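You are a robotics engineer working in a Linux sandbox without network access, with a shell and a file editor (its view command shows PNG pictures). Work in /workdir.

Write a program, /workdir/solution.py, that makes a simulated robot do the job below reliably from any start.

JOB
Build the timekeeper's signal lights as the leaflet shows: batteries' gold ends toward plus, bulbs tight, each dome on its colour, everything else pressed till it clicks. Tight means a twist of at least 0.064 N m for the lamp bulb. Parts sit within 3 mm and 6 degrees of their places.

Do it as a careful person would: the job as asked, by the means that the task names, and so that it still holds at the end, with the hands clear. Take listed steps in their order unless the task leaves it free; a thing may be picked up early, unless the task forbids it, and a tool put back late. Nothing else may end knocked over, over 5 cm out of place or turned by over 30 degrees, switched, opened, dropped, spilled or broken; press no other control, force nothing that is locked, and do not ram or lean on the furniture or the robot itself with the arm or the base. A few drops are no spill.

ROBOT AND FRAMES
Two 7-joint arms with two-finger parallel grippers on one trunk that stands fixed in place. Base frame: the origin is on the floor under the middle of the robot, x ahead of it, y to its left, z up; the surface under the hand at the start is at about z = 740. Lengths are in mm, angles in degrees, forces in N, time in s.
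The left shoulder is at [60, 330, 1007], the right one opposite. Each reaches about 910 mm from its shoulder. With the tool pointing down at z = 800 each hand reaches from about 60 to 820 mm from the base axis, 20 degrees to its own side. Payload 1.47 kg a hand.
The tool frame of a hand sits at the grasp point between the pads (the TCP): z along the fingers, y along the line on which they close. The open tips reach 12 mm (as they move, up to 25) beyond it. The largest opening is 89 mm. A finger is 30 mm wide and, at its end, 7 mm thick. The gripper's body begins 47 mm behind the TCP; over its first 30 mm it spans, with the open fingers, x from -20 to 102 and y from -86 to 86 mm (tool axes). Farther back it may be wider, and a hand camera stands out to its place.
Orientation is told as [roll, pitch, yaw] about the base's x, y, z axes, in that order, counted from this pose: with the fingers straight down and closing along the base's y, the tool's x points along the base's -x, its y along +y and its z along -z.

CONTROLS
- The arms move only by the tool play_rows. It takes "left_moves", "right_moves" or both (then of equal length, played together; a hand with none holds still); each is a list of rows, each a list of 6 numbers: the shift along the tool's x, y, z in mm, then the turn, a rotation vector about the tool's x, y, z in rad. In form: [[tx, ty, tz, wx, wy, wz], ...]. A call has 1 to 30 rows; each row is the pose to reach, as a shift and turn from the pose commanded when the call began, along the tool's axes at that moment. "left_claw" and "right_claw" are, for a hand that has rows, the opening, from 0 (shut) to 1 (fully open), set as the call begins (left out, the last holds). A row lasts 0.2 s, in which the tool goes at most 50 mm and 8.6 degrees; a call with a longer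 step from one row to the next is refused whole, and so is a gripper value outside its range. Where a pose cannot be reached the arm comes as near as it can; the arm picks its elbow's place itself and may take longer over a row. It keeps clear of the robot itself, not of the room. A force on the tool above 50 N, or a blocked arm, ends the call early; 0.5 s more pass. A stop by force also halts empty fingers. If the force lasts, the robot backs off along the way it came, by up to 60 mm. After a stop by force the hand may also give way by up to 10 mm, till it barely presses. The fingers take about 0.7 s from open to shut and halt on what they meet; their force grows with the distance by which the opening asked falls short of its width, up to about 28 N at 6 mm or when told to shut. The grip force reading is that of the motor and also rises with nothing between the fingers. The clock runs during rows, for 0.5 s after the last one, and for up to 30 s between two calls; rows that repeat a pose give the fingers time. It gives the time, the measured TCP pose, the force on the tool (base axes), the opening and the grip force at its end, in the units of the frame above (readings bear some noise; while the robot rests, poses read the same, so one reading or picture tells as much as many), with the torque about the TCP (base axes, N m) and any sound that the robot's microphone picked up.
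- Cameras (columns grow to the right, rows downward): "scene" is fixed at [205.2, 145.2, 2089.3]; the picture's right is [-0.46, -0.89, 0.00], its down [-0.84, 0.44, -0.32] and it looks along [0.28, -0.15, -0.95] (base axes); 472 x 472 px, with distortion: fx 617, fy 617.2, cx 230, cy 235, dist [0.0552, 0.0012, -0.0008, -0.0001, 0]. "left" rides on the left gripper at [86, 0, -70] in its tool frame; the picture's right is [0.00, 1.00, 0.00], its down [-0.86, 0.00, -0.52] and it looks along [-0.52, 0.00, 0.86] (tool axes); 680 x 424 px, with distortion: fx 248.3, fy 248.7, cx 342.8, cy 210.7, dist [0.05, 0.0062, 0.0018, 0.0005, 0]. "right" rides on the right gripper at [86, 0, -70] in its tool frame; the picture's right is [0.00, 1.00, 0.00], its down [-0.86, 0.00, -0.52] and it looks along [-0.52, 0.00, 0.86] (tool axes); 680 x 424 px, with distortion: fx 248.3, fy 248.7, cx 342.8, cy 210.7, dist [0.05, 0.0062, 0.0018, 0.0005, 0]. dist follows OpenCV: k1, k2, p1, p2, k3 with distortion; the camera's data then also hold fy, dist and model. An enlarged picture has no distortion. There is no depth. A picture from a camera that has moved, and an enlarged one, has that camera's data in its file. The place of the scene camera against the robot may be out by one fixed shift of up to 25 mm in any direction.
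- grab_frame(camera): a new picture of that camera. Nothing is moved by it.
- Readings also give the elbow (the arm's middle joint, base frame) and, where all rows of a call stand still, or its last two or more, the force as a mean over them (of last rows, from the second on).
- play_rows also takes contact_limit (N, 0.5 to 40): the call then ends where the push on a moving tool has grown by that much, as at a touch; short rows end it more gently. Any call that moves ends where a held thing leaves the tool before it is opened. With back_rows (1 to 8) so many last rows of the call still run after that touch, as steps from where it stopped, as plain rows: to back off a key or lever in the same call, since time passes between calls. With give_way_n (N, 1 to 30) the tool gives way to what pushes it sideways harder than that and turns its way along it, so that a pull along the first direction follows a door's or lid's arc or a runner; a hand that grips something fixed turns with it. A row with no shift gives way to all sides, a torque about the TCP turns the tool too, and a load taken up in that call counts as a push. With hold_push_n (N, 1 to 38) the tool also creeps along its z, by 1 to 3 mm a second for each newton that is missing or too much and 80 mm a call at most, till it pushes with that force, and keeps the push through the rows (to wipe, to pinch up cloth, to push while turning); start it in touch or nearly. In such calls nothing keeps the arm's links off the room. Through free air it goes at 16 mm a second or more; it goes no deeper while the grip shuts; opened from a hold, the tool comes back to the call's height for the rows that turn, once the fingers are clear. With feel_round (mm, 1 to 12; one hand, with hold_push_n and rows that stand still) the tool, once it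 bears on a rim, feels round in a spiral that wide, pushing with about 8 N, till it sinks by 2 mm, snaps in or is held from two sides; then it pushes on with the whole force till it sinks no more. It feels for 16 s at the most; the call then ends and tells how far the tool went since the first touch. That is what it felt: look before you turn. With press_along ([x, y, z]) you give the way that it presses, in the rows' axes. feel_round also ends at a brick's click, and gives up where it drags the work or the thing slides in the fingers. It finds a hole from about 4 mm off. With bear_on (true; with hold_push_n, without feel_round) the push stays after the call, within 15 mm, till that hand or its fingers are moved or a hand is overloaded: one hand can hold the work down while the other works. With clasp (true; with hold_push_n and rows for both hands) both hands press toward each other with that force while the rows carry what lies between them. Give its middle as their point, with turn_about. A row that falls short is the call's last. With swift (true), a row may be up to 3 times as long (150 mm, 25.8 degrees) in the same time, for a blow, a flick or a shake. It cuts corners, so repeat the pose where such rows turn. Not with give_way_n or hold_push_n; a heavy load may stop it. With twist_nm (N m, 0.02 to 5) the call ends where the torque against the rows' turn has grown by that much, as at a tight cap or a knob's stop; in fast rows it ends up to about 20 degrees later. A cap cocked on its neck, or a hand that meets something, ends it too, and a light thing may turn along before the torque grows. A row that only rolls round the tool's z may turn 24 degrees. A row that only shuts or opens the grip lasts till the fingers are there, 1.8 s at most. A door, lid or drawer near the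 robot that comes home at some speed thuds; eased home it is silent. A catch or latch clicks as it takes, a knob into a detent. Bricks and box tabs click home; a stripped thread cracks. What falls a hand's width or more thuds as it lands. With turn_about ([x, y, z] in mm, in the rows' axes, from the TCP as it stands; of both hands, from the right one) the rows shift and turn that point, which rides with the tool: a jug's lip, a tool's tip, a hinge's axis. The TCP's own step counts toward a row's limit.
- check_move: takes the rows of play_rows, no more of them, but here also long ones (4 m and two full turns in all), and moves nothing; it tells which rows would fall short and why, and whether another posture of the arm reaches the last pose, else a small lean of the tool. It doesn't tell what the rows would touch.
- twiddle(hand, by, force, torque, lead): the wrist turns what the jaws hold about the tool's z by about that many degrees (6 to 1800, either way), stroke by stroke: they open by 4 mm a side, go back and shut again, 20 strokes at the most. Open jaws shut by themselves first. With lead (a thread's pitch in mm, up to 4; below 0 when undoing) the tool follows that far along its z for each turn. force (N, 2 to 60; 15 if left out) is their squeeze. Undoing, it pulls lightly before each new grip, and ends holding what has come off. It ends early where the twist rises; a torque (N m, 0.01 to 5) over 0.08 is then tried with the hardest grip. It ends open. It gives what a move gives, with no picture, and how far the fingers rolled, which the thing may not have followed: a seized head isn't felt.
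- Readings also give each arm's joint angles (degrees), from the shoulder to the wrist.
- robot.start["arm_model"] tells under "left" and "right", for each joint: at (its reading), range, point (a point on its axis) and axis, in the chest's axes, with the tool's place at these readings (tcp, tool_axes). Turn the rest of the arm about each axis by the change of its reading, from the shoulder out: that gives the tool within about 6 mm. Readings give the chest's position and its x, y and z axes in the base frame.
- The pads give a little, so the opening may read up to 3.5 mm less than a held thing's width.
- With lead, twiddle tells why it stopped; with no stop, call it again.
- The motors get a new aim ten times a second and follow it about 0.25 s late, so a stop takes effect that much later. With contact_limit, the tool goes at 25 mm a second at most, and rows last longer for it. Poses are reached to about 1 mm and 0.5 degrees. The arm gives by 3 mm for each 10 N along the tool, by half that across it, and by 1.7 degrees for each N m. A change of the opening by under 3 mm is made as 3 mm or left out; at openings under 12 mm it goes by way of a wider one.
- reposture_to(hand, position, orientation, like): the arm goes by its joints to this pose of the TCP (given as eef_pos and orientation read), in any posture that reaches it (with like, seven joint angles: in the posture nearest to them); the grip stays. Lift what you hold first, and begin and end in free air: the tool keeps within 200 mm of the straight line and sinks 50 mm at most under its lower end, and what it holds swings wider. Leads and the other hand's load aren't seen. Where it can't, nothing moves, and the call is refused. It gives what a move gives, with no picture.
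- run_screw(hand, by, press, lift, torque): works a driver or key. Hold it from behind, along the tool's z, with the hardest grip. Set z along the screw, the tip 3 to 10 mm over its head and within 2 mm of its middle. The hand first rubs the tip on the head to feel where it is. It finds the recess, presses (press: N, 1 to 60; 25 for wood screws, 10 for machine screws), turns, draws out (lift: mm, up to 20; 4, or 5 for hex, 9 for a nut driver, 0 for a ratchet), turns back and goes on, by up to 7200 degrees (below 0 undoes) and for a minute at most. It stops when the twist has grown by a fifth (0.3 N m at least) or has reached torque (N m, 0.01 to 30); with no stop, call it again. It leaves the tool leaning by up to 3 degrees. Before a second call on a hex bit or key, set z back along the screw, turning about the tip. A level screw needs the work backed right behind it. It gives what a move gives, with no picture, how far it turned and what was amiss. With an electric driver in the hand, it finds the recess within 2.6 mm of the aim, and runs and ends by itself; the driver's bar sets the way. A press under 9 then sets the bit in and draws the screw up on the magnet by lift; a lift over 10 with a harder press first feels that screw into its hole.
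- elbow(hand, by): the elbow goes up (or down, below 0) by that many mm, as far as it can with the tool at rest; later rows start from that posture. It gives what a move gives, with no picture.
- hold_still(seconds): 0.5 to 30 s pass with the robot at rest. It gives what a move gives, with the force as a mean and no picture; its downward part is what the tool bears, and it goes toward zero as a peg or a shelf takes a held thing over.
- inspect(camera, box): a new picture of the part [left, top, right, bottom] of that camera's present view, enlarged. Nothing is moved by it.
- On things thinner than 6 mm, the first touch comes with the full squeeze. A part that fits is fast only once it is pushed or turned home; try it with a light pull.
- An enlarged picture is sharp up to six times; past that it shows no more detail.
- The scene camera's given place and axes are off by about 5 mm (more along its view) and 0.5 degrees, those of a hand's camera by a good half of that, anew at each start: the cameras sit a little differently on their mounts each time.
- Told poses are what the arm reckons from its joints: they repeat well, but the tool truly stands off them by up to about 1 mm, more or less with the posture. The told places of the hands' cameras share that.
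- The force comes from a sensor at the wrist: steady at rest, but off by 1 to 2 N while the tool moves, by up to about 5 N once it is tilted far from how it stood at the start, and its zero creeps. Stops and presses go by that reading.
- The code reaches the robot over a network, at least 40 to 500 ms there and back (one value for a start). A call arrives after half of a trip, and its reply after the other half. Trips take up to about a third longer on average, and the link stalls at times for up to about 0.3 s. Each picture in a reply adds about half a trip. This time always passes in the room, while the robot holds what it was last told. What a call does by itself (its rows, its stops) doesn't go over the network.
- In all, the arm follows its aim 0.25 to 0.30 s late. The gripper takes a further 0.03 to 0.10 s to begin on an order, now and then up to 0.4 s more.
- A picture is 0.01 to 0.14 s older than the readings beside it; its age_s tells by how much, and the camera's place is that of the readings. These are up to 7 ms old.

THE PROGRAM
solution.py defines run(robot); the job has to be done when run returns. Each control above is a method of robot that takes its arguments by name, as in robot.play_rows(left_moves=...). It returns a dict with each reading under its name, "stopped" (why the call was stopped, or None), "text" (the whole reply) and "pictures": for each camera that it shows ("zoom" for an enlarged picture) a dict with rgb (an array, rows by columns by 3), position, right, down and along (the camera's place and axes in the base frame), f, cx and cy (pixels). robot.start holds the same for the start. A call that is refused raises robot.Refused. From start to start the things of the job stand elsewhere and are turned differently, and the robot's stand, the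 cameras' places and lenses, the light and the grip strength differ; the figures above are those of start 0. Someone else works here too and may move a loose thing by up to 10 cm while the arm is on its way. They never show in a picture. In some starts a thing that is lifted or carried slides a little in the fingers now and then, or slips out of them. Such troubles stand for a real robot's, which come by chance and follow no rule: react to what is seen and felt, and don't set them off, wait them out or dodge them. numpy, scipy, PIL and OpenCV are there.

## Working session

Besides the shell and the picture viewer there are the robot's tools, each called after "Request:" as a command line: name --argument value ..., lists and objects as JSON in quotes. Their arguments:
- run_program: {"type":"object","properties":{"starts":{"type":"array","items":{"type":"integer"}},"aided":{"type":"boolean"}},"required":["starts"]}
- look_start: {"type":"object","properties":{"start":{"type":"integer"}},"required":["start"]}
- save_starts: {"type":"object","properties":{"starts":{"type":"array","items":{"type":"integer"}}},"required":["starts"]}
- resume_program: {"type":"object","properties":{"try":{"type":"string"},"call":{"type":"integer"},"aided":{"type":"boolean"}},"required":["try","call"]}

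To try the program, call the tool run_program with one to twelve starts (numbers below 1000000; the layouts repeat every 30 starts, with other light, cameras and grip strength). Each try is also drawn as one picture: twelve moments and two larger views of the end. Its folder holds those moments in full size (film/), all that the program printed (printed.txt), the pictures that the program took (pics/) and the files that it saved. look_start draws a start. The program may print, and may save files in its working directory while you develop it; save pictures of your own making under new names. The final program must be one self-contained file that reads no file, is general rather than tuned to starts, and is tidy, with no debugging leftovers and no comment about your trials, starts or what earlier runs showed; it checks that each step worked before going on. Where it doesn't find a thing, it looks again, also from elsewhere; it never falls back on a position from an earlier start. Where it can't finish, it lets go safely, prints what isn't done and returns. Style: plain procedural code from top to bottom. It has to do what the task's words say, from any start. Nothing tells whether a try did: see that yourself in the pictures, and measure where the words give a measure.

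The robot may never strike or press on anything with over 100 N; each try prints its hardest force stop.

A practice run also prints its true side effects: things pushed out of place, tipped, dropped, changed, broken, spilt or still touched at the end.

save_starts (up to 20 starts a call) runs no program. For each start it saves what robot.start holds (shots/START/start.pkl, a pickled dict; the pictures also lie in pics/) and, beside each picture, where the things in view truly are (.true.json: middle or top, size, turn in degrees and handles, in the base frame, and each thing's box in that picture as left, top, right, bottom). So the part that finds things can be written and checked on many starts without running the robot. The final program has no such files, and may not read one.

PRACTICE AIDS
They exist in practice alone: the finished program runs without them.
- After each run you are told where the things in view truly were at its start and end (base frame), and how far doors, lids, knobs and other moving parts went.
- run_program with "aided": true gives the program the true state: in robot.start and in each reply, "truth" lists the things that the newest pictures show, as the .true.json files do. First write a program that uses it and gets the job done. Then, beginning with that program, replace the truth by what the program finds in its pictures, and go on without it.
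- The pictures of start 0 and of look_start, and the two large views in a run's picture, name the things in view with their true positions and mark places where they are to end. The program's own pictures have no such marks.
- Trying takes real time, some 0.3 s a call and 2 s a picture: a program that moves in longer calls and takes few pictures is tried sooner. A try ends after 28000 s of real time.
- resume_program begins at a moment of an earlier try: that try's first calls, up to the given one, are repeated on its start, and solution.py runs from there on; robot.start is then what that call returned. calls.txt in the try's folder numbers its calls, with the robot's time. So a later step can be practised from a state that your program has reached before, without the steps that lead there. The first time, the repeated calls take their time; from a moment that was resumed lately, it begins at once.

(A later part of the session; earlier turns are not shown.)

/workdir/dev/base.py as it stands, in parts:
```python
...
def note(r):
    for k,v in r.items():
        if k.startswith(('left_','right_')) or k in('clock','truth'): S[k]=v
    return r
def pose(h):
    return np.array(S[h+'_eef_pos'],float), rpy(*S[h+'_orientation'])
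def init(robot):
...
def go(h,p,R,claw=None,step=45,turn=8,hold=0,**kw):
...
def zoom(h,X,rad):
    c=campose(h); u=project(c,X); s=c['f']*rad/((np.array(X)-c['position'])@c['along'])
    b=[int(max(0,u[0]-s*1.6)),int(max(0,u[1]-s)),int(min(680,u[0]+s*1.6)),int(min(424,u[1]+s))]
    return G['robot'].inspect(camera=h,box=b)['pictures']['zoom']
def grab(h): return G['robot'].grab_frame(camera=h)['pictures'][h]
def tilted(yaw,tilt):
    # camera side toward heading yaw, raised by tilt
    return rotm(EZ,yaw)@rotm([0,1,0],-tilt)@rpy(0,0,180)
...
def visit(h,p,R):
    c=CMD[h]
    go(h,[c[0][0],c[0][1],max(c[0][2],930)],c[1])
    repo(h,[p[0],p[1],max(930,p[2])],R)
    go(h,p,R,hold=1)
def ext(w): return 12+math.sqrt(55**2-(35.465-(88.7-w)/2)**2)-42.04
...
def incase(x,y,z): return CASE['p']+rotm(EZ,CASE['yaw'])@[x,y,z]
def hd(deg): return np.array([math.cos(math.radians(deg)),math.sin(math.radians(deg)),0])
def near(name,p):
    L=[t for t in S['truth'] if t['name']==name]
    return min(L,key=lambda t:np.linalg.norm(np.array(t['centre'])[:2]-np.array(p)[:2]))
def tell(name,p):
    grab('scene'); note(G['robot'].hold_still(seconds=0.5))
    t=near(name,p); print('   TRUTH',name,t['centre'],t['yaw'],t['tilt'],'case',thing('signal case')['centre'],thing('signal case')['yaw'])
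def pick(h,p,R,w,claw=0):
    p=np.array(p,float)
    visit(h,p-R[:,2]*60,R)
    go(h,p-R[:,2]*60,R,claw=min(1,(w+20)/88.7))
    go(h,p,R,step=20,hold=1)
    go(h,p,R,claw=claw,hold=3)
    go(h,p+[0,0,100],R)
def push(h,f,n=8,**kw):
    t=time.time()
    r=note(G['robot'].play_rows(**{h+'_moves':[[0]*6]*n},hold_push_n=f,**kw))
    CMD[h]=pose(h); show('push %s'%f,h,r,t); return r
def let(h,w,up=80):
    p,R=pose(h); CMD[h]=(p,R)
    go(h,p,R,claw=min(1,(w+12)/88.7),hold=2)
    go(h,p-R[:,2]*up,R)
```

View /tmp/m.png

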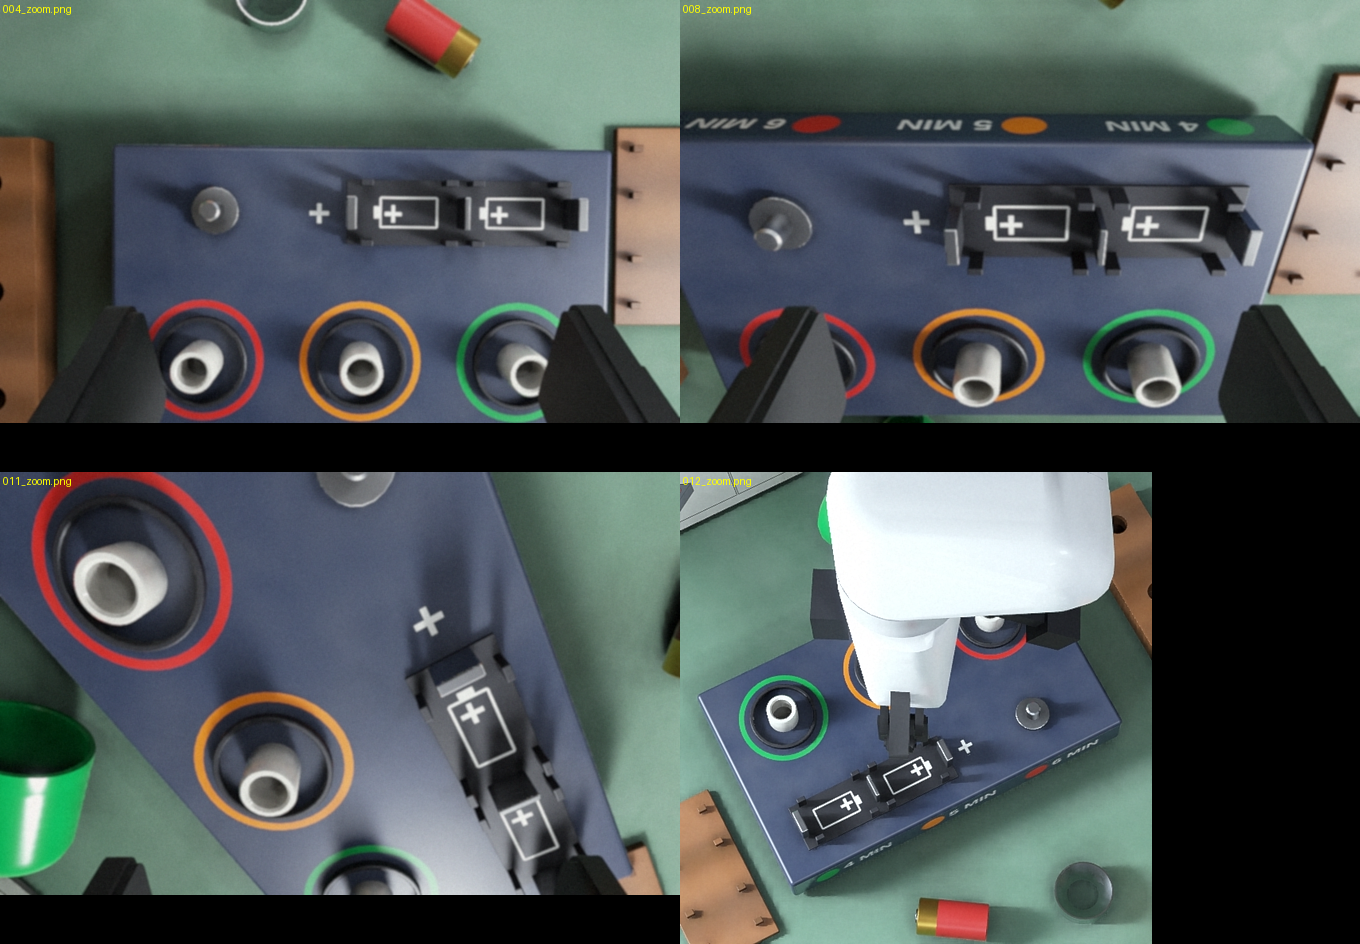

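View /tmp/m1.png

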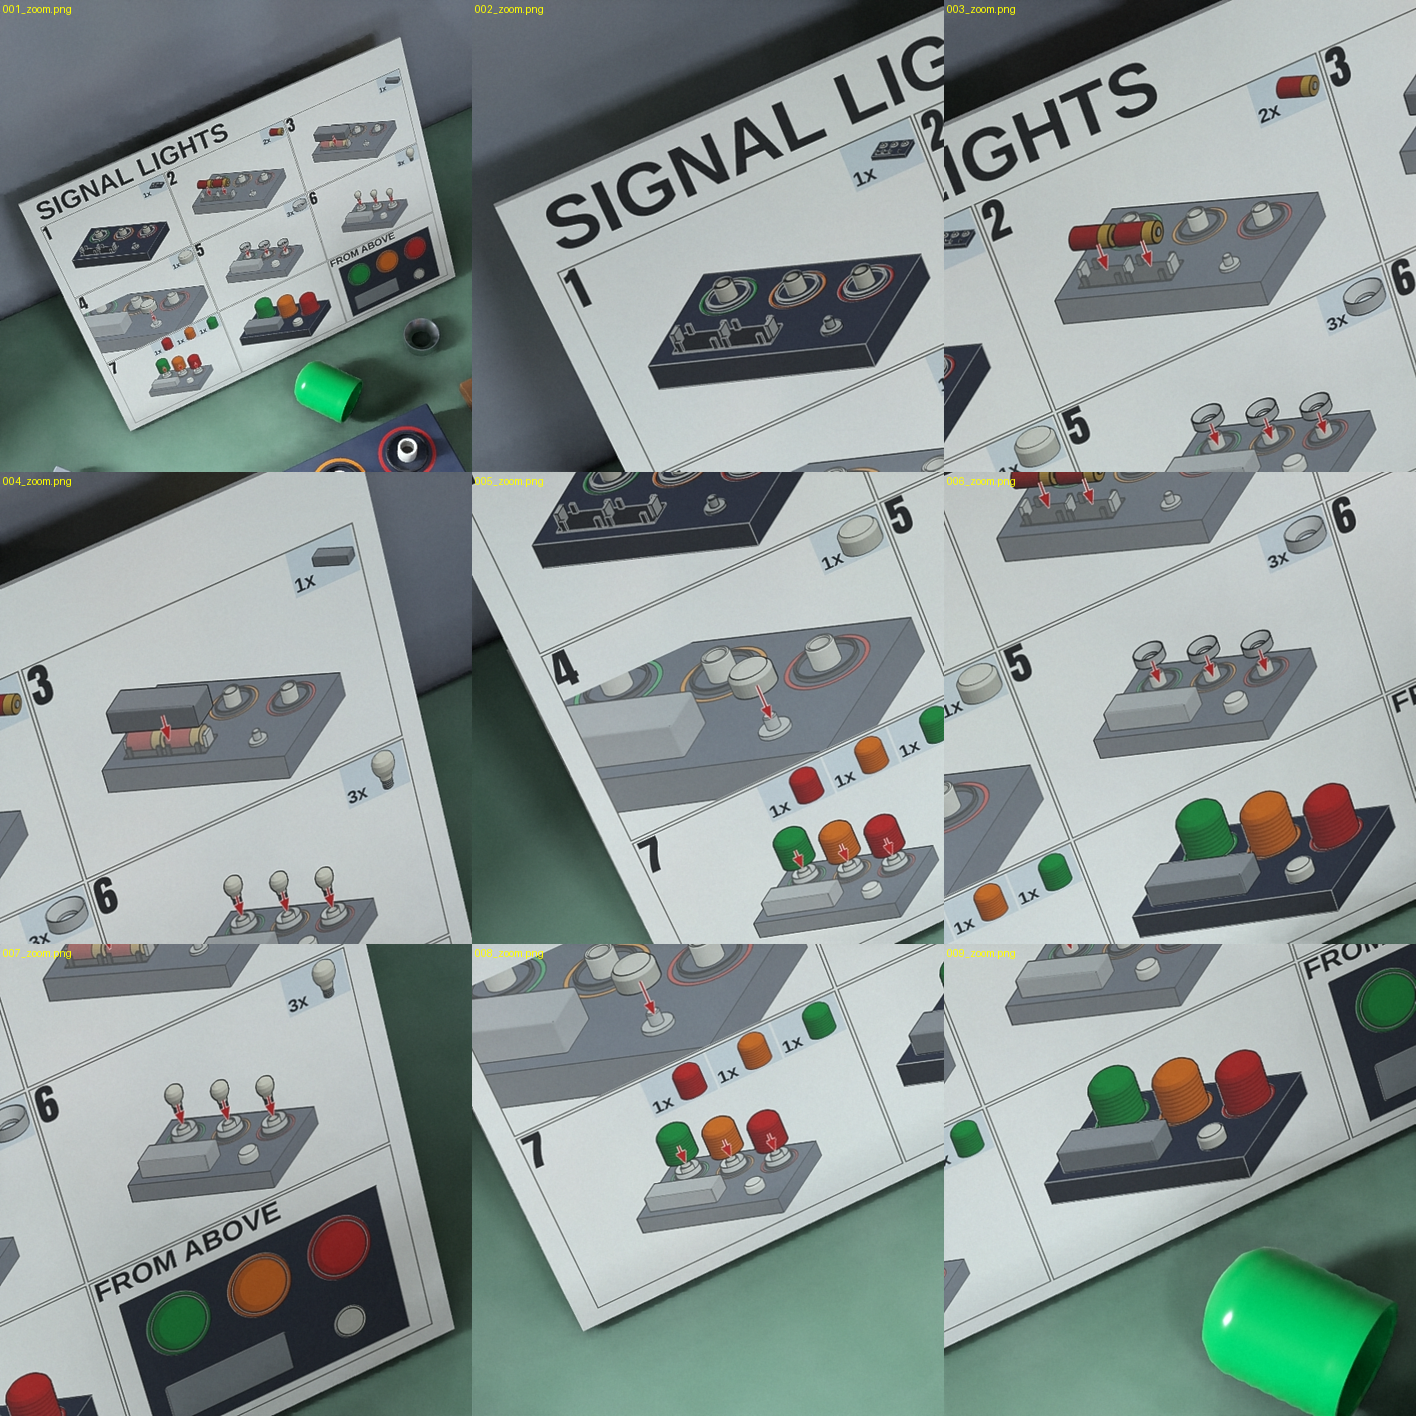

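```bash
cd /workdir; cat dev/base.py > solution.py; cat >> solution.py <<'E'
def run(robot):
    init(robot); h='right'
    p,R=pose(h); go(h,p+[0,0,100],R); visit(h,np.array([450,-400,930.]),tilted(0,0))
    h='left'
    grab('scene'); note(robot.hold_still(seconds=0.5))
    t=near('red dome',[585,344]); print(t)
    c=np.array(t['centre'],float)
    R=tilted(t['yaw'],0); pick(h,c+[0,0,8],R,54)
    R=tilted(-90,0); c=np.array([420,-30,767.]); visit(h,c+[0,0,40],R); go(h,c+[0,0,8],R,step=10,hold=1); let(h,54)
    visit(h,np.array([450,300,930.]),tilted(0,0))
    h='right'
    grab('scene'); note(robot.hold_still(seconds=0.5))
    t=near('red dome',c); print(t)
    o=hd(t['yaw']); c=np.array(t['centre'],float)
    R=tilted(t['yaw']+180,-30); g=c+o*0; p=g-R[:,2]*8
    pick(h,p,R,54)
    R2=tilted(20,60); g2=incase(82,34.6,778+33.5)+[2,0,0]
    visit(h,g2-R2[:,2]*8+[0,0,70],R2)
    go(h,g2-R2[:,2]*8+[0,0,20],R2,step=15,hold=1)
    go(h,g2-R2[:,2]*8+[0,0,-2],R2,step=2,contact_limit=5)
    tell('red dome',g2)
    let(h,54); tell('red dome',g2)
    R=tilted(0,0); top=incase(82,34.6,778+67)
    visit(h,top+[0,0,50],R); zoom(h,top-[0,0,40],70)
    go(h,top+[0,0,50],R,claw=0,hold=3)
    go(h,top+[0,0,20],R,step=2,contact_limit=3)
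    for f in (8,20,38):
        push(h,f,n=4,give_way_n=2)
    p,R=pose(h); go(h,p+[0,0,70],R,hold=1); tell('red dome',g2); zoom(h,top-[0,0,40],70)
    CMD[h]=pose(h); R=tilted(0,0)
    go(h,top+[0,0,40],R,claw=.8,hold=3); go(h,top-[0,0,20],R,hold=1); go(h,top-[0,0,20],R,claw=0,hold=3)
    go(h,top-[0,0,10],R,step=1,contact_limit=5); tell('red dome',g2)
E
```

```text
(no output)
```

Request:
resume_program --try "runs/009_start0" --call 195 --aided true

```text
start 0: the program crashed; ended at 429 s after 54 calls; force stops 0; side effects: none; picture: runs/011_start0/film.png
truly, at the start (base frame, mm): signal case middle [583.0, -53.0, 769.0], turned -91.0 degrees; lamp reflector middle [682.0, -356.0, 748.0], turned 145.0 degrees; lamp reflector middle [415.0, -102.0, 748.0], turned 172.0 degrees; lamp reflector middle [744.0, -224.0, 748.0], turned 76.0 degrees; thick battery middle [440.0, -11.0, 753.0], turned 57.0 degrees; thick battery middle [358.0, 111.0, 753.0], turned -111.0 degrees; battery cover middle [731.0, 246.0, 756.0], turned -51.0 degrees; lamp bulb middle [418.0, -362.0, 752.0], turned -90.0 degrees; lamp bulb middle [539.0, -407.0, 752.0], turned 72.0 degrees; lamp bulb middle [590.0, -332.0, 752.0], turned -179.0 degrees; green dome middle [730.0, -93.0, 767.0], turned -145.0 degrees; amber dome middle [327.0, -171.0, 767.0], turned -44.0 degrees; red dome middle [585.0, 344.0, 767.0], turned 18.0 degrees; button cap middle [461.0, 251.0, 750.0], turned 151.0 degrees; battery rest middle [548.0, 128.0, 745.0], turned -90.0 degrees; bulb holder middle [583.0, -257.0, 750.0], turned -90.0 degrees
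truly, at the end (base frame, mm): signal case middle [583.0, -53.0, 769.0], turned -91.0 degrees; lamp reflector middle [617.0, -136.0, 786.0], turned 140.0 degrees; lamp reflector middle [618.0, 28.0, 786.0], turned 126.0 degrees; lamp reflector middle [617.0, -54.0, 786.0], turned 78.0 degrees; battery cover middle [540.0, -2.0, 795.0], turned -91.0 degrees; lamp bulb middle [418.0, -362.0, 752.0], turned -90.0 degrees; lamp bulb middle [539.0, -407.0, 752.0], turned 72.0 degrees; lamp bulb middle [616.0, -135.0, 809.0], turned -151.0 degrees; green dome middle [730.0, -93.0, 767.0], turned -145.0 degrees; amber dome middle [327.0, -171.0, 767.0], turned -44.0 degrees; button cap middle [538.0, -127.0, 792.0], turned 60.0 degrees; bulb holder middle [583.0, -257.0, 750.0], turned -90.0 degrees; battery rest middle [548.0, 128.0, 745.0], turned -90.0 degrees; leaflet middle [892.0, -88.0, 873.0], turned -90.0 degrees; blue club t-shirt middle [438.0, 634.0, 781.0], its own corners (two of the hem, then the upper outer ends) [[302.0, 678.0, 742.0], [438.0, 652.0, 741.0], [352.0, 557.0, 743.0], [368.0, 713.0, 741.0]], the middle of its top edge [578.0, 625.0, 749.0], 13% lying open
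 856.0] -81.0 113 case [583.0, -53.0, 769.0] -91.0
go [ 620.5 -136.9  857.6] right -> [620.4, -137.0, 857.1] [-1.7, 62.4, -161.8] F [0.2, -0.1, -0.2] [-0.01, 0.1, 0.05] op 66.0 0.2 [] t 406.7 5.7
go [ 554.  -161.4  894.6] right -> [554.0, -163.2, 893.4] [-1.0, 62.0, -161.1] F [0.0, -0.1, -0.2] [-0.02, 0.09, 0.04] op 66.0 0.1 [] t 408.5 1.9
   TRUTH red dome [546.0, -127.0, 882.0] -67.0 118 case [583.0, -53.0, 769.0] -91.0
go [ 554.  -161.4  930. ] right -> [554.0, -162.7, 928.8] [-1.0, 61.9, -161.1] F [-0.1, 0.0, 0.0] [-0.04, 0.1, 0.02] op 66.0 0.0 [] t 410.6 0.9
ik [18. 25.  2. 90. -1. 65. 20.] 0.0
repo [ 616.1 -135.8  930. ] right -> [616.1, -135.2, 930.3] [0.2, 0.1, -179.7] F [0.2, 0.0, -0.2] [0.0, 0.02, 0.0] op 66.0 0.0 ['heard: thud'] t 415.4 5.9
go [ 616.1 -135.8  895. ] right -> [616.0, -135.7, 894.6] [0.2, 0.1, -179.7] F [0.1, 0.3, -0.3] [-0.06, 0.02, -0.01] op 66.0 0.0 [] t 416.6 0.9
go [ 616.1 -135.8  895. ] right -> [615.9, -135.5, 895.3] [0.2, 0.1, 179.9] F [0.3, -0.1, 0.1] [0.01, 0.04, -0.01] op 0.0 21.5 [] t 418.8 1.9
go [ 616.1 -135.8  865. ] right -> [616.0, -135.8, 865.0] [0.2, 0.1, 179.9] F [0.0, -0.3, -0.1] [0.03, 0.0, 0.0] op 0.0 21.4 [] t 422.4 3.6
push 8 right -> [616.5, -135.4, 858.2] [0.2, 0.2, 179.9] F [-4.7, -2.0, 9.2] [0.0, 0.14, 0.0] op 0.0 21.6 [] t 423.8 2.0
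push 20 right -> [616.3, -135.5, 858.1] [-0.1, 0.7, 179.9] F [-2.5, -1.4, 18.6] [0.03, 0.06, 0.03] op 0.0 21.8 [] t 425.3 3.8
push 38 right -> [616.0, -135.8, 858.0] [-0.7, 1.4, 180.0] F [-2.5, -0.8, 33.6] [0.09, 0.09, 0.01] op 0.0 22.4 [] t 426.7 3.6
go [ 616.  -135.8  928. ] right -> [610.5, -137.3, 902.0] [0.0, -0.5, 180.0] F [0.1, -0.1, -0.3] [0.0, 0.02, 0.0] op 0.0 21.9 [] t 427.9 2.1
Traceback (most recent call last):
  File "solution.py", line 170, in run
    p,R=pose(h); go(h,p+[0,0,70],R,hold=1); tell('red dome',g2); zoom(h,top-[0,0,40],70)
                                            ~~~~^^^^^^^^^^^^^^^
  File "solution.py", line 126, in tell
    t=near(name,p); print('   TRUTH',name,t['centre'],t['yaw'],t['tilt'],'case',thing('signal case')['centre'],thing('signal case')['yaw'])
  File "solution.py", line 123, in near
    return min(L,key=lambda t:np.linalg.norm(np.array(t['centre'])[:2]-np.array(p)[:2]))
ValueError: min() iterable argument is empty
```

```bash
cd /workdir; cut -c1-290 runs/011_start0/printed.txt | head -60
```

```text
go [ 615.5 -134.8  927.9] right -> [614.7, -135.5, 927.2] [0.5, 0.3, 69.4] F [0.2, -0.2, -0.5] [0.01, 0.04, -0.01] op 41.1 0.0 [] t 351.6 1.0
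go [ 615.5 -134.8  930. ] right -> [614.9, -135.4, 930.0] [0.5, 0.3, 69.4] F [0.0, -0.4, -0.4] [0.05, 0.01, -0.01] op 41.1 0.0 [] t 352.5 0.7
ik [ -7. -11.  -3. 136.  -1.  56. -10.] 0.0
repo [ 450. -400.  930.] right -> [450.1, -400.1, 929.8] [0.1, -0.1, -179.8] F [0.0, 0.0, -0.4] [-0.01, 0.02, -0.01] op 41.1 0.0 [] t 355.9 3.1
go [ 450. -400.  930.] right -> [450.5, -399.9, 929.8] [0.1, -0.1, -179.9] F [0.2, 0.1, -0.3] [-0.02, 0.04, -0.01] op 41.1 0.1 [] t 356.9 0.6
{'name': 'red dome', 'centre': [585.0, 344.0, 767.0], 'size': [54.0, 54.0, 67.0], 'yaw': 18.0, 'tilt': 90, 'foot_top_z': [740.0, 794.0]}
go [400.2 399.5 999.7] left -> [400.2, 399.5, 999.7] [0.2, -0.1, -179.9] F [-0.4, 0.1, -0.1] [-0.03, -0.05, 0.01] op 53.7 0.1 [] t 359.0 0.7
ik [ -1.  12.  -1. 108.   0.  60.  16.] 0.0
repo [585. 344. 930.] left -> [584.8, 343.6, 929.7] [-0.2, 0.0, -161.9] F [0.0, 0.2, -0.3] [-0.05, -0.02, 0.02] op 53.7 0.1 [] t 360.7 1.8
go [585. 344. 835.] left -> [584.6, 344.0, 835.0] [-0.2, 0.0, -161.9] F [-0.4, -0.2, 0.1] [0.03, -0.07, 0.01] op 53.7 0.1 [] t 362.1 1.3
go [585. 344. 835.] left -> [584.7, 344.1, 835.1] [-0.2, 0.0, -161.9] F [-0.5, -0.3, 0.1] [0.04, -0.09, 0.01] op 74.5 0.1 [] t 363.1 0.8
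go [585. 344. 775.] left -> [584.7, 343.9, 774.8] [-0.2, 0.0, -161.9] F [-0.2, 0.1, -0.1] [-0.01, -0.03, 0.01] op 74.5 0.0 [] t 364.6 1.1
go [585. 344. 775.] left -> [584.7, 343.9, 775.2] [-0.2, 0.0, -161.9] F [-0.2, 0.0, 0.0] [-0.01, -0.04, 0.01] op 53.7 27.7 [] t 366.4 1.9
go [585. 344. 875.] left -> [584.8, 344.1, 875.2] [-0.2, 0.0, -161.9] F [-0.1, -0.3, 0.0] [0.04, 0.0, 0.0] op 53.7 27.9 [] t 367.6 1.4
go [585. 344. 930.] left -> [584.6, 343.9, 929.3] [-0.2, -0.1, -161.9] F [-0.5, 0.0, -0.5] [0.0, -0.06, 0.0] op 53.7 27.5 [] t 368.7 1.1
ik [ 34.  10.  11. 112.  -2.  59. -43.] 0.0
repo [420. -30. 930.] left -> [419.6, -30.2, 930.3] [0.1, 0.2, 90.0] F [0.1, -0.1, -0.5] [0.01, 0.01, 0.0] op 53.7 27.8 [] t 370.7 2.8
go [420. -30. 807.] left -> [420.6, -29.6, 807.1] [0.1, 0.2, 90.3] F [-0.2, -0.3, -0.7] [0.05, -0.04, 0.0] op 53.7 27.6 [] t 372.1 2.0
go [420. -30. 775.] left -> [420.2, -29.8, 775.1] [0.1, 0.2, 90.3] F [-0.5, -0.6, 0.3] [0.04, -0.09, 0.0] op 53.7 28.0 [] t 373.7 1.8
go [420.2 -29.8 775.1] left -> [420.2, -29.7, 775.1] [0.1, 0.2, 89.8] F [-0.4, -0.5, -0.1] [0.06, -0.07, 0.0] op 66.3 0.0 [] t 375.2 1.3
go [420.3 -29.5 855.1] left -> [419.3, -29.7, 855.1] [0.1, 0.2, 89.8] F [-0.1, -0.3, -0.5] [0.06, 0.0, 0.01] op 66.3 0.0 [] t 376.2 0.9
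go [420.3 -29.5 930. ] left -> [419.2, -30.0, 929.7] [0.1, 0.2, 89.7] F [-0.3, 0.1, -0.2] [0.0, -0.07, 0.0] op 66.3 0.1 [] t 377.2 1.0
ik [  3. -12.   1. 137.   0.  56.   4.] 0.0
repo [450. 300. 930.] left -> [450.0, 299.1, 930.4] [0.1, -0.1, 179.8] F [-0.5, -0.2, 0.0] [0.02, -0.07, 0.01] op 66.3 0.1 [] t 379.8 1.7
go [450. 300. 930.] left -> [449.6, 300.6, 929.4] [0.1, -0.1, 179.8] F [-0.5, -0.3, -0.2] [0.05, -0.08, 0.0] op 66.3 0.0 [] t 381.6 1.4
{'name': 'red dome', 'centre': [423.0, -30.0, 767.0], 'size': [54.0, 54.0, 67.0], 'yaw': 0.0, 'tilt': 90, 'foot_top_z': [737.0, 797.0]}
go [ 450. -400.  930.] right -> [449.7, -399.5, 929.7] [0.1, -0.1, -179.9] F [0.0, -0.1, -0.2] [0.0, 0.02, 0.0] op 41.1 0.1 [] t 383.6 0.9
ik [  35.  -13.   14.  144.  -36.   33. -103.] 0.0
repo [389. -30. 930.] right -> [388.6, -29.5, 929.3] [0.1, -29.9, 0.2] F [0.1, -0.3, -0.1] [0.02, 0.04, 0.05] op 41.1 0.0 [] t 386.5 2.8
go [389.  -30.  825.9] right -> [389.2, -29.7, 825.4] [0.2, -29.9, 0.0] F [0.0, 0.1, 0.2] [-0.04, 0.03, 0.02] op 41.1 0.0 [] t 387.9 0.9
go [389.  -30.  825.9] right -> [389.1, -29.8, 825.4] [0.2, -29.9, 0.0] F [0.2, 0.1, -0.2] [-0.03, 0.03, 0.02] op 74.5 0.1 [] t 388.9 0.8
go [419.  -30.  773.9] right -> [418.9, -29.9, 773.5] [0.1, -29.9, 0.1] F [0.1, -0.2, -0.2] [0.01, 0.02, 0.05] op 74.5 0.1 [] t 390.4 1.0
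go [419.  -30.  773.9] right -> [418.8, -29.8, 774.0] [0.2, -29.9, 0.1] F [-0.3, 0.0, 0.1] [0.0, -0.01, 0.04] op 54.7 23.2 ['stopped in row 4 (right hand): the held thing left the tool; the commanded pose is now the'] t 391.9 2.4
go [419.  -30.  873.9] right -> [418.5, -29.8, 874.0] [0.1, -29.9, 0.1] F [-0.3, -0.2, -0.5] [0.0, -0.02, 0.04] op 54.4 24.3 [] t 393.3 2.3
go [419. -30. 930.] right -> [418.5, -29.6, 929.6] [0.1, -29.9, 0.0] F [0.3, -0.3, -0.7] [0.02, 0.04, 0.05] op 54.4 25.0 [] t 394.3 1.5
ik [ 15.  16.   4. 142.  -1. -38.  -1.] 0.0
refused it found no way there; nothing moved
go [ 611.6 -138.2  885.5] right -> [611.2, -138.1, 885.4] [0.4, 60.0, -159.7] F [-0.1, -0.3, -0.3] [0.0, 0.08, 0.07] op 54.4 23.8 [] t 399.6 7.3
go [ 611.6 -138.2  835.5] right -> [618.9, -139.1, 856.2] [-1.1, 62.0, -161.3] F [-0.8, -3.2, 35.7] [-0.01, -0.01, 0.01] op 50.7 22.0 [] t 401.8 5.4
go [ 611.6 -138.2  813.5] right -> [621.4, -141.0, 857.6] [-1.2, 62.3, -161.6] F [0.8, -1.8, 4.4] [-0.02, -0.01, 0.01] op 49.0 10.8 ['stopped in row 3 (right hand): the force on the tool changed by as much as was asked; the '] t 403.0 3.8
   TRUTH red dome [618.0, -114.0, 856.0] -81.0 113 case [583.0, -53.0, 769.0] -91.0
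go [ 620.5 -136.9  857.6] right -> [620.4, -137.0, 857.1] [-1.7, 62.4, -161.8] F [0.2, -0.1, -0.2] [-0.01, 0.1, 0.05] op 66.0 0.2 [] t 406.7 5.7
go [ 554.  -161.4  894.6] right -> [554.0, -163.2, 893.4] [-1.0, 62.0, -161.1] F [0.0, -0.1, -0.2] [-0.02, 0.09, 0.04] op 66.0 0.1 [] t 408.5 1.9
   TRUTH red dome [546.0, -127.0, 882.0] -67.0 118 case [583.0, -53.0, 769.0] -91.0
go [ 554.  -161.4  930. ] right -> [554.0, -162.7, 928.8] [-1.0, 61.9, -161.1] F [-0.1, 0.0, 0.0] [-0.04, 0.1, 0.02] op 66.0 0.0 [] t 410.6 0.9
ik [18. 25.  2. 90. -1. 65. 20.] 0.0
repo [ 616.1 -135.8  930. ] right -> [616.1, -135.2, 930.3] [0.2, 0.1, -179.7] F [0.2, 0.0, -0.2] [0.0, 0.02, 0.0] op 66.0 0.0 ['heard: thud'] t 415.4 5.9
go [ 616.1 -135.8  895. ] right -> [616.0, -135.7, 894.6] [0.2, 0.1, -179.7] F [0.1, 0.3, -0.3] [-0.06, 0.02, -0.01] op 66.0 0.0 [] t 416.6 0.9
go [ 616.1 -135.8  895. ] right -> [615.9, -135.5, 895.3] [0.2, 0.1, 179.9] F [0.3, -0.1, 0.1] [0.01, 0.04, -0.01] op 0.0 21.5 [] t 418.8 1.9
go [ 616.1 -135.8  865. ] right -> [616.0, -135.8, 865.0] [0.2, 0.1, 179.9] F [0.0, -0.3, -0.1] [0.03, 0.0, 0.0] op 0.0 21.4 [] t 422.4 3.6
push 8 right -> [616.5, -135.4, 858.2] [0.2, 0.2, 179.9] F [-4.7, -2.0, 9.2] [0.0, 0.14, 0.0] op 0.0 21.6 [] t 423.8 2.0
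push 20 right -> [616.3, -135.5, 858.1] [-0.1, 0.7, 179.9] F [-2.5, -1.4, 18.6] [0.03, 0.06, 0.03] op 0.0 21.8 [] t 425.3 3.8
push 38 right -> [616.0, -135.8, 858.0] [-0.7, 1.4, 180.0] F [-2.5, -0.8, 33.6] [0.09, 0.09, 0.01] op 0.0 22.4 [] t 426.7 3.6
go [ 616.  -135.8  928. ] right -> [610.5, -137.3, 902.0] [0.0, -0.5, 180.0] F [0.1, -0.1, -0.3] [0.0, 0.02, 0.0] op 0.0 21.9 [] t 427.9 2.1
Traceback (most recent call last):
  File "solution.py", line 170, in run
```

View /workdir/runs/011_start0/film.png

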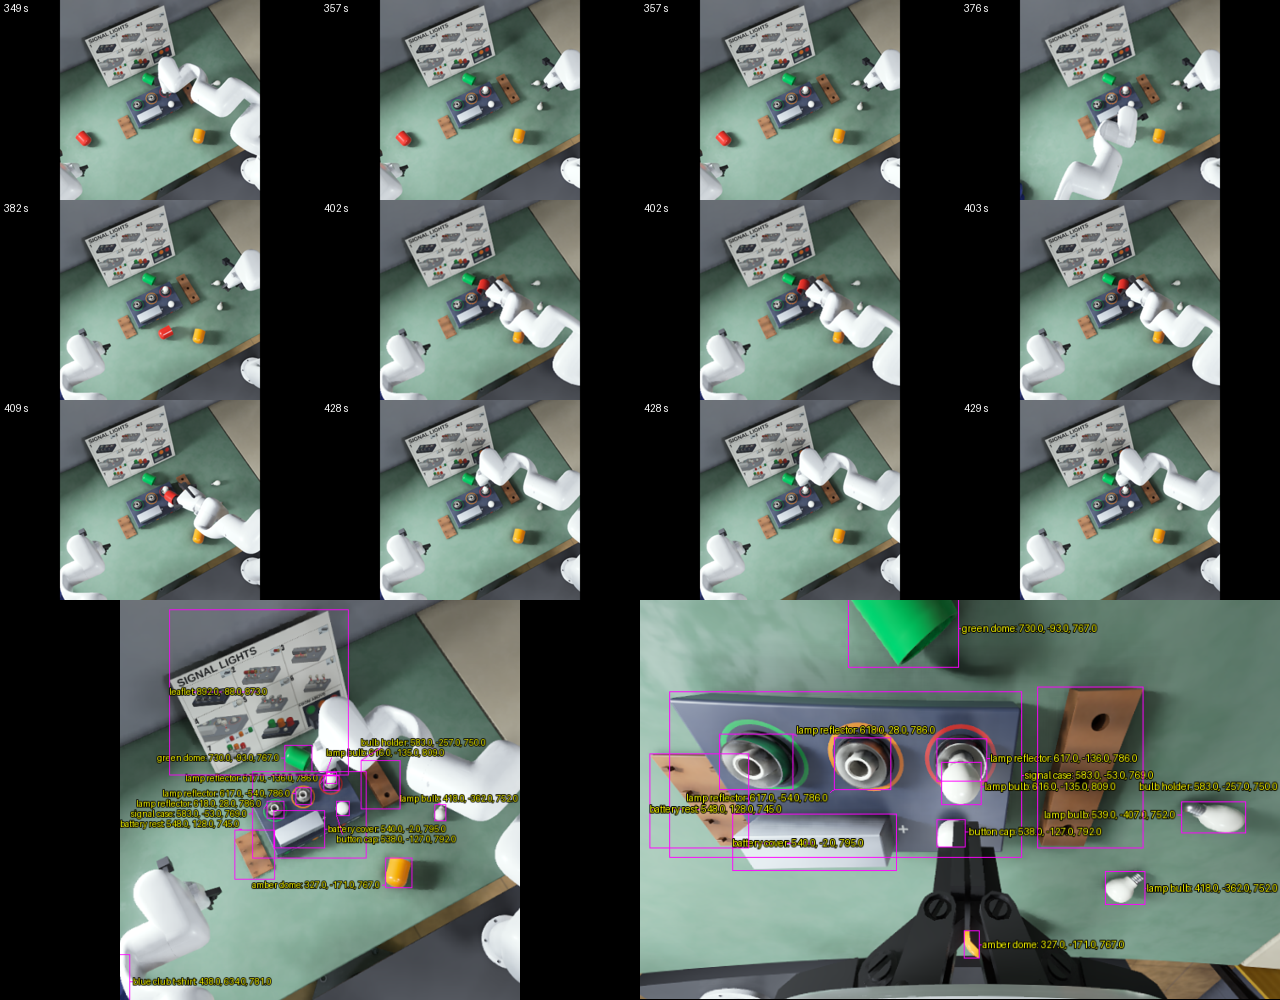

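```bash
cd /workdir; sed -n 20,30p runs/011_start0/calls.txt | head -3; grep -n "38[0-9]\.[0-9] s" runs/011_start0/calls.txt; cat dev/base.py > solution.py; cat >> solution.py <<'E'
def run(robot):
    init(robot)
    h='right'
    c=np.array([423,-30,767.])
    R=tilted(90,-30); g=c; p=g-R[:,2]*8
    pick(h,p,R,54)
    R2=tilted(20,60); g2=incase(82,34.6,778+33.5)+[1,0,0]
    visit(h,g2-R2[:,2]*8+[0,0,70],R2)
    go(h,g2-R2[:,2]*8+[0,0,20],R2,step=5,hold=1,contact_limit=5)
    go(h,g2-R2[:,2]*8+[0,0,-2],R2,step=2,contact_limit=5)
    tell('red dome',g2)
    let(h,54); tell('red dome',g2)
    R=tilted(0,0); top=incase(82,34.6,778+67)
    visit(h,top+[0,0,50],R); zoom(h,top-[0,0,40],70)
    go(h,top+[0,0,50],R,claw=0,hold=3)
    go(h,top+[0,0,20],R,step=2,contact_limit=3)
    for f in (8,20,38):
        push(h,f,n=4,give_way_n=2)
    p,R=pose(h); go(h,p+[0,0,70],R,hold=1); tell('red dome',g2); zoom(h,top-[0,0,40],70)
    CMD[h]=pose(h); R=tilted(0,0)
    go(h,top+[0,0,40],R,claw=.8,hold=3); go(h,top-[0,0,20],R,hold=1); go(h,top-[0,0,20],R,claw=0,hold=3)
    go(h,top-[0,0,10],R,step=1,contact_limit=5); tell('red dome',g2)
E
```

```text
20 38.4 s play_rows
21 38.5 s grab_frame
22 39.6 s hold_still
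217:217 381.6 s play_rows
218:218 381.7 s grab_frame
219:219 382.8 s hold_still
220:220 383.6 s play_rows
221:221 386.5 s reposture_to
222:222 387.9 s play_rows
223:223 388.9 s play_rows
```

Request:
resume_program --try "runs/011_start0" --call 219 --aided true

```text
start 0: the program ran to its end; ended at 435 s after 37 calls; force stops 0; side effects: sl red is still touched; picture: runs/012_start0/film.png
truly, at the start (base frame, mm): signal case middle [583.0, -53.0, 769.0], turned -91.0 degrees; lamp reflector middle [682.0, -356.0, 748.0], turned 145.0 degrees; lamp reflector middle [415.0, -102.0, 748.0], turned 172.0 degrees; lamp reflector middle [744.0, -224.0, 748.0], turned 76.0 degrees; thick battery middle [440.0, -11.0, 753.0], turned 57.0 degrees; thick battery middle [358.0, 111.0, 753.0], turned -111.0 degrees; battery cover middle [731.0, 246.0, 756.0], turned -51.0 degrees; lamp bulb middle [418.0, -362.0, 752.0], turned -90.0 degrees; lamp bulb middle [539.0, -407.0, 752.0], turned 72.0 degrees; lamp bulb middle [590.0, -332.0, 752.0], turned -179.0 degrees; green dome middle [730.0, -93.0, 767.0], turned -145.0 degrees; amber dome middle [327.0, -171.0, 767.0], turned -44.0 degrees; red dome middle [585.0, 344.0, 767.0], turned 18.0 degrees; button cap middle [461.0, 251.0, 750.0], turned 151.0 degrees; battery rest middle [548.0, 128.0, 745.0], turned -90.0 degrees; bulb holder middle [583.0, -257.0, 750.0], turned -90.0 degrees
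truly, at the end (base frame, mm): signal case middle [583.0, -53.0, 769.0], turned -91.0 degrees; lamp reflector middle [618.0, 29.0, 786.0], turned 127.0 degrees; lamp reflector middle [617.0, -54.0, 786.0], turned 78.0 degrees; battery cover middle [540.0, -2.0, 795.0], turned -91.0 degrees; lamp bulb middle [418.0, -362.0, 752.0], turned -90.0 degrees; lamp bulb middle [539.0, -407.0, 752.0], turned 72.0 degrees; green dome middle [730.0, -93.0, 767.0], turned -145.0 degrees; amber dome middle [327.0, -171.0, 767.0], turned -44.0 degrees; red dome middle [616.0, -135.0, 812.0], turned -153.0 degrees; button cap middle [538.0, -127.0, 792.0], turned 60.0 degrees; bulb holder middle [583.0, -257.0, 750.0], turned -90.0 degrees; leaflet middle [892.0, -88.0, 873.0], turned -90.0 degrees; battery rest middle [548.0, 128.0, 745.0], turned -90.0 degrees; blue club t-shirt middle [438.0, 634.0, 781.0], its own corners (two of the hem, then the upper outer ends) [[302.0, 678.0, 742.0], [438.0, 652.0, 741.0], [352.0, 557.0, 743.0], [368.0, 713.0, 741.0]], the middle of its top edge [578.0, 625.0, 749.0], 13% lying open
3, 0.2, 0.0] [-0.02, 0.1, 0.03] op 66.3 0.1 [] t 407.9 2.4
go [ 545.9 -161.5  861.1] right -> [544.7, -161.5, 860.9] [0.3, 60.1, -159.9] F [-0.1, -0.4, 0.0] [0.01, 0.08, 0.07] op 66.3 0.0 [] t 408.9 1.1
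   TRUTH red dome [616.0, -135.0, 813.0] -153.0 0 case [583.0, -53.0, 769.0] -91.0
go [ 545.9 -161.5  930. ] right -> [544.9, -161.8, 929.7] [0.3, 59.9, -159.9] F [-0.1, 0.0, 0.2] [-0.02, 0.1, 0.02] op 66.3 0.0 [] t 411.2 0.9
ik [18. 25.  2. 90. -1. 65. 20.] 0.0
repo [ 616.1 -135.8  930. ] right -> [616.0, -135.5, 930.2] [0.0, 0.3, -179.8] F [0.1, 0.0, -0.3] [0.0, 0.02, 0.0] op 66.3 0.1 [] t 414.1 2.7
go [ 616.1 -135.8  895. ] right -> [615.5, -135.8, 895.1] [0.0, 0.1, -179.8] F [0.1, -0.1, -0.3] [0.01, 0.01, -0.01] op 66.3 0.0 [] t 415.1 1.0
go [ 616.1 -135.8  895. ] right -> [615.5, -135.8, 895.5] [0.0, 0.1, -179.8] F [-0.1, -0.2, -0.4] [0.03, -0.01, -0.01] op 0.0 22.7 [] t 417.1 1.5
go [ 616.1 -135.8  865. ] right -> [616.5, -135.4, 870.1] [0.0, 0.1, -179.9] F [-0.1, -0.5, 0.6] [0.05, 0.01, 0.0] op 0.0 22.8 ['stopped in row 15 (right hand): the force on the tool changed by as much as was asked; the'] t 420.7 4.7
push 8 right -> [617.0, -135.2, 870.1] [-0.1, 0.4, -179.9] F [-1.7, -1.1, 8.0] [0.03, 0.06, 0.01] op 0.0 21.9 [] t 422.2 3.7
push 20 right -> [618.9, -134.3, 869.7] [-0.3, 1.0, -179.8] F [-3.5, -1.8, 19.6] [-0.01, 0.11, 0.01] op 0.0 22.3 [] t 423.6 4.1
push 38 right -> [616.1, -136.0, 868.7] [-0.4, 0.6, -179.8] F [-8.8, -3.1, 36.3] [0.01, 0.3, -0.02] op 0.0 21.7 ['heard: snap'] t 425.0 4.1
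go [ 616.1 -136.   938.7] right -> [612.1, -137.4, 911.6] [0.1, -0.7, -179.8] F [0.1, -0.2, -0.4] [0.02, 0.02, 0.0] op 0.0 22.5 [] t 426.3 2.3
   TRUTH red dome [616.0, -135.0, 812.0] -153.0 0 case [583.0, -53.0, 769.0] -91.0
go [ 616.1 -135.8  885. ] right -> [616.3, -135.3, 885.2] [-0.1, 0.3, 179.8] F [0.2, -0.2, -0.2] [0.03, 0.03, 0.0] op 70.7 0.0 [] t 429.0 1.2
go [ 616.1 -135.8  825. ] right -> [616.3, -135.0, 824.9] [-0.1, 0.3, 179.8] F [-0.1, 0.0, -0.2] [-0.01, -0.02, 0.0] op 70.7 0.1 [] t 430.2 1.1
go [ 616.1 -135.8  825. ] right -> [616.3, -134.9, 825.1] [-0.2, 0.3, 179.8] F [-0.2, 0.0, 0.1] [0.0, -0.02, 0.0] op 53.7 28.2 [] t 432.1 4.3
go [ 616.1 -135.8  835. ] right -> [616.3, -134.9, 825.1] [-0.2, 0.3, 179.8] F [-0.4, -0.1, -0.2] [-0.01, -0.01, 0.0] op 53.7 27.5 ['stopped in row 5 (right hand): the force on the tool changed by as much as was asked; the '] t 433.6 4.2
   TRUTH red dome [616.0, -135.0, 812.0] -153.0 0 case [583.0, -53.0, 769.0] -91.0
```

```bash
cd /workdir; cut -c1-290 runs/012_start0/printed.txt | head -60
```

```text
go [ 449.9 -399.2  930. ] right -> [449.9, -399.3, 929.8] [0.1, -0.1, -179.9] F [0.0, -0.1, -0.2] [0.0, 0.02, 0.0] op 41.1 0.0 [] t 383.6 0.8
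ik [ 47.  25.   6.  90. -20.  90. -33.] 0.0
repo [423.   4. 930.] right -> [423.5, 3.8, 929.9] [-0.1, -30.1, -90.2] F [-0.1, -0.4, 0.1] [0.04, -0.05, 0.01] op 41.1 0.0 [] t 386.4 2.4
go [423.    4.  825.9] right -> [423.4, 4.2, 825.8] [-0.1, -30.0, -90.2] F [0.1, -0.2, 0.1] [0.03, -0.01, -0.01] op 41.1 0.0 [] t 388.6 2.3
go [423.    4.  825.9] right -> [423.6, 4.1, 825.6] [-0.1, -30.1, -90.0] F [0.1, -0.4, -0.1] [0.03, -0.01, -0.01] op 74.5 0.0 [] t 389.8 1.5
go [423.  -26.  773.9] right -> [422.8, -25.7, 773.8] [-0.1, -30.1, -90.0] F [-0.2, -0.4, -0.3] [0.03, -0.05, 0.01] op 74.5 0.1 [] t 391.2 1.2
go [423.  -26.  773.9] right -> [423.0, -25.5, 774.0] [-0.1, -30.1, -90.0] F [0.0, -0.4, -0.1] [0.02, -0.03, 0.01] op 53.7 28.0 [] t 393.1 2.3
go [423.  -26.  873.9] right -> [422.4, -25.7, 874.0] [-0.2, -30.1, -89.9] F [0.0, -0.3, -0.9] [-0.02, -0.03, 0.0] op 53.7 27.6 [] t 394.3 2.0
go [423. -26. 930.] right -> [422.5, -25.9, 929.5] [-0.3, -30.1, -90.0] F [-0.4, -0.4, -0.9] [0.0, -0.08, 0.02] op 53.7 27.9 [] t 395.3 1.6
ik [ 15.  16.   4. 142.  -1. -38.  -1.] 0.0
repo [ 610.6 -138.2  930. ] right -> [610.5, -138.4, 931.1] [0.3, 60.1, -159.9] F [-0.1, -0.4, -0.5] [0.02, 0.05, 0.06] op 53.7 27.5 [] t 398.7 5.8
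go [ 610.6 -138.2  885.5] right -> [610.8, -137.8, 885.8] [0.3, 60.1, -159.9] F [-0.2, -0.3, 0.0] [-0.01, 0.1, 0.06] op 53.7 27.6 [] t 399.7 1.6
go [ 610.6 -138.2  835.5] right -> [610.5, -138.2, 835.6] [0.3, 60.0, -159.9] F [-0.1, -0.2, -0.1] [-0.01, 0.11, 0.07] op 53.7 28.1 [] t 402.6 4.6
go [ 610.6 -138.2  813.5] right -> [611.0, -138.0, 821.1] [0.2, 60.0, -159.9] F [0.0, 0.1, 0.2] [0.0, 0.11, 0.05] op 53.7 27.9 ['stopped in row 10 (right hand): the force on the tool changed by as much as was asked; the'] t 405.2 5.4
   TRUTH red dome [619.0, -135.0, 817.0] -153.0 0 case [583.0, -53.0, 769.0] -91.0
go [ 611.1 -138.1  821.1] right -> [611.2, -138.1, 821.1] [0.3, 60.1, -159.9] F [0.3, 0.2, 0.0] [-0.02, 0.1, 0.03] op 66.3 0.1 [] t 407.9 2.4
go [ 545.9 -161.5  861.1] right -> [544.7, -161.5, 860.9] [0.3, 60.1, -159.9] F [-0.1, -0.4, 0.0] [0.01, 0.08, 0.07] op 66.3 0.0 [] t 408.9 1.1
   TRUTH red dome [616.0, -135.0, 813.0] -153.0 0 case [583.0, -53.0, 769.0] -91.0
go [ 545.9 -161.5  930. ] right -> [544.9, -161.8, 929.7] [0.3, 59.9, -159.9] F [-0.1, 0.0, 0.2] [-0.02, 0.1, 0.02] op 66.3 0.0 [] t 411.2 0.9
ik [18. 25.  2. 90. -1. 65. 20.] 0.0
repo [ 616.1 -135.8  930. ] right -> [616.0, -135.5, 930.2] [0.0, 0.3, -179.8] F [0.1, 0.0, -0.3] [0.0, 0.02, 0.0] op 66.3 0.1 [] t 414.1 2.7
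go [ 616.1 -135.8  895. ] right -> [615.5, -135.8, 895.1] [0.0, 0.1, -179.8] F [0.1, -0.1, -0.3] [0.01, 0.01, -0.01] op 66.3 0.0 [] t 415.1 1.0
go [ 616.1 -135.8  895. ] right -> [615.5, -135.8, 895.5] [0.0, 0.1, -179.8] F [-0.1, -0.2, -0.4] [0.03, -0.01, -0.01] op 0.0 22.7 [] t 417.1 1.5
go [ 616.1 -135.8  865. ] right -> [616.5, -135.4, 870.1] [0.0, 0.1, -179.9] F [-0.1, -0.5, 0.6] [0.05, 0.01, 0.0] op 0.0 22.8 ['stopped in row 15 (right hand): the force on the tool changed by as much as was asked; the'] t 420.7 4.7
push 8 right -> [617.0, -135.2, 870.1] [-0.1, 0.4, -179.9] F [-1.7, -1.1, 8.0] [0.03, 0.06, 0.01] op 0.0 21.9 [] t 422.2 3.7
push 20 right -> [618.9, -134.3, 869.7] [-0.3, 1.0, -179.8] F [-3.5, -1.8, 19.6] [-0.01, 0.11, 0.01] op 0.0 22.3 [] t 423.6 4.1
push 38 right -> [616.1, -136.0, 868.7] [-0.4, 0.6, -179.8] F [-8.8, -3.1, 36.3] [0.01, 0.3, -0.02] op 0.0 21.7 ['heard: snap'] t 425.0 4.1
go [ 616.1 -136.   938.7] right -> [612.1, -137.4, 911.6] [0.1, -0.7, -179.8] F [0.1, -0.2, -0.4] [0.02, 0.02, 0.0] op 0.0 22.5 [] t 426.3 2.3
   TRUTH red dome [616.0, -135.0, 812.0] -153.0 0 case [583.0, -53.0, 769.0] -91.0
go [ 616.1 -135.8  885. ] right -> [616.3, -135.3, 885.2] [-0.1, 0.3, 179.8] F [0.2, -0.2, -0.2] [0.03, 0.03, 0.0] op 70.7 0.0 [] t 429.0 1.2
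go [ 616.1 -135.8  825. ] right -> [616.3, -135.0, 824.9] [-0.1, 0.3, 179.8] F [-0.1, 0.0, -0.2] [-0.01, -0.02, 0.0] op 70.7 0.1 [] t 430.2 1.1
go [ 616.1 -135.8  825. ] right -> [616.3, -134.9, 825.1] [-0.2, 0.3, 179.8] F [-0.2, 0.0, 0.1] [0.0, -0.02, 0.0] op 53.7 28.2 [] t 432.1 4.3
go [ 616.1 -135.8  835. ] right -> [616.3, -134.9, 825.1] [-0.2, 0.3, 179.8] F [-0.4, -0.1, -0.2] [-0.01, -0.01, 0.0] op 53.7 27.5 ['stopped in row 5 (right hand): the force on the tool changed by as much as was asked; the '] t 433.6 4.2
   TRUTH red dome [616.0, -135.0, 812.0] -153.0 0 case [583.0, -53.0, 769.0] -91.0
```

```bash
cd /workdir; cat dev/base.py > solution.py; cat >> solution.py <<'E'
def run(robot):
    init(robot)
    h='right'; R=tilted(0,0)
    p,_=pose(h); go(h,p+[0,0,60],_); CMD[h]=pose(h)
    for x in (0,-82):
        a=incase(x,34.6,778+9+ext(41)); b=incase(82,34.6,778+9+ext(41))
        visit(h,a+[0,0,40],R); go(h,a+[0,0,40],R,claw=.62,hold=2); go(h,a,R,hold=1); go(h,a,R,claw=0,hold=3)
        go(h,a+[0,0,40],R,step=4,contact_limit=8); go(h,b+[0,0,40],R,hold=1)
        go(h,b+[0,0,22],R,hold=1)
        push(h,16,n=2,feel_round=3)
        tell('lamp reflector',b)
        p,_=pose(h); go(h,p+[0,0,5],R,claw=.6,hold=3); go(h,p+[0,0,40],R,hold=1); CMD[h]=pose(h)
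        t=incase(82,34.6,794+ext(32))
        go(h,t+[0,0,20],R,claw=33/88.7,hold=3); go(h,t+[0,0,2],R,hold=1)
        for f in(12,38): push(h,f,n=6,give_way_n=2)
        p,_=pose(h); go(h,p+[0,0,60],R,hold=1); CMD[h]=pose(h)
        go(h,b+[0,0,40],R,claw=.62,hold=2); go(h,b,R,hold=1); go(h,b,R,claw=0,hold=3)
        r=go(h,b+[0,0,40],R,step=4,contact_limit=4)
        if r['stopped']: break
        go(h,a+[0,0,40],R,hold=1); go(h,a+[0,0,22],R,hold=1); push(h,16,n=2,feel_round=3)
        p,_=pose(h); go(h,p+[0,0,5],R,claw=.6,hold=3); go(h,p+[0,0,60],R,hold=1); CMD[h]=pose(h)
E
```

```text
(no output)
```

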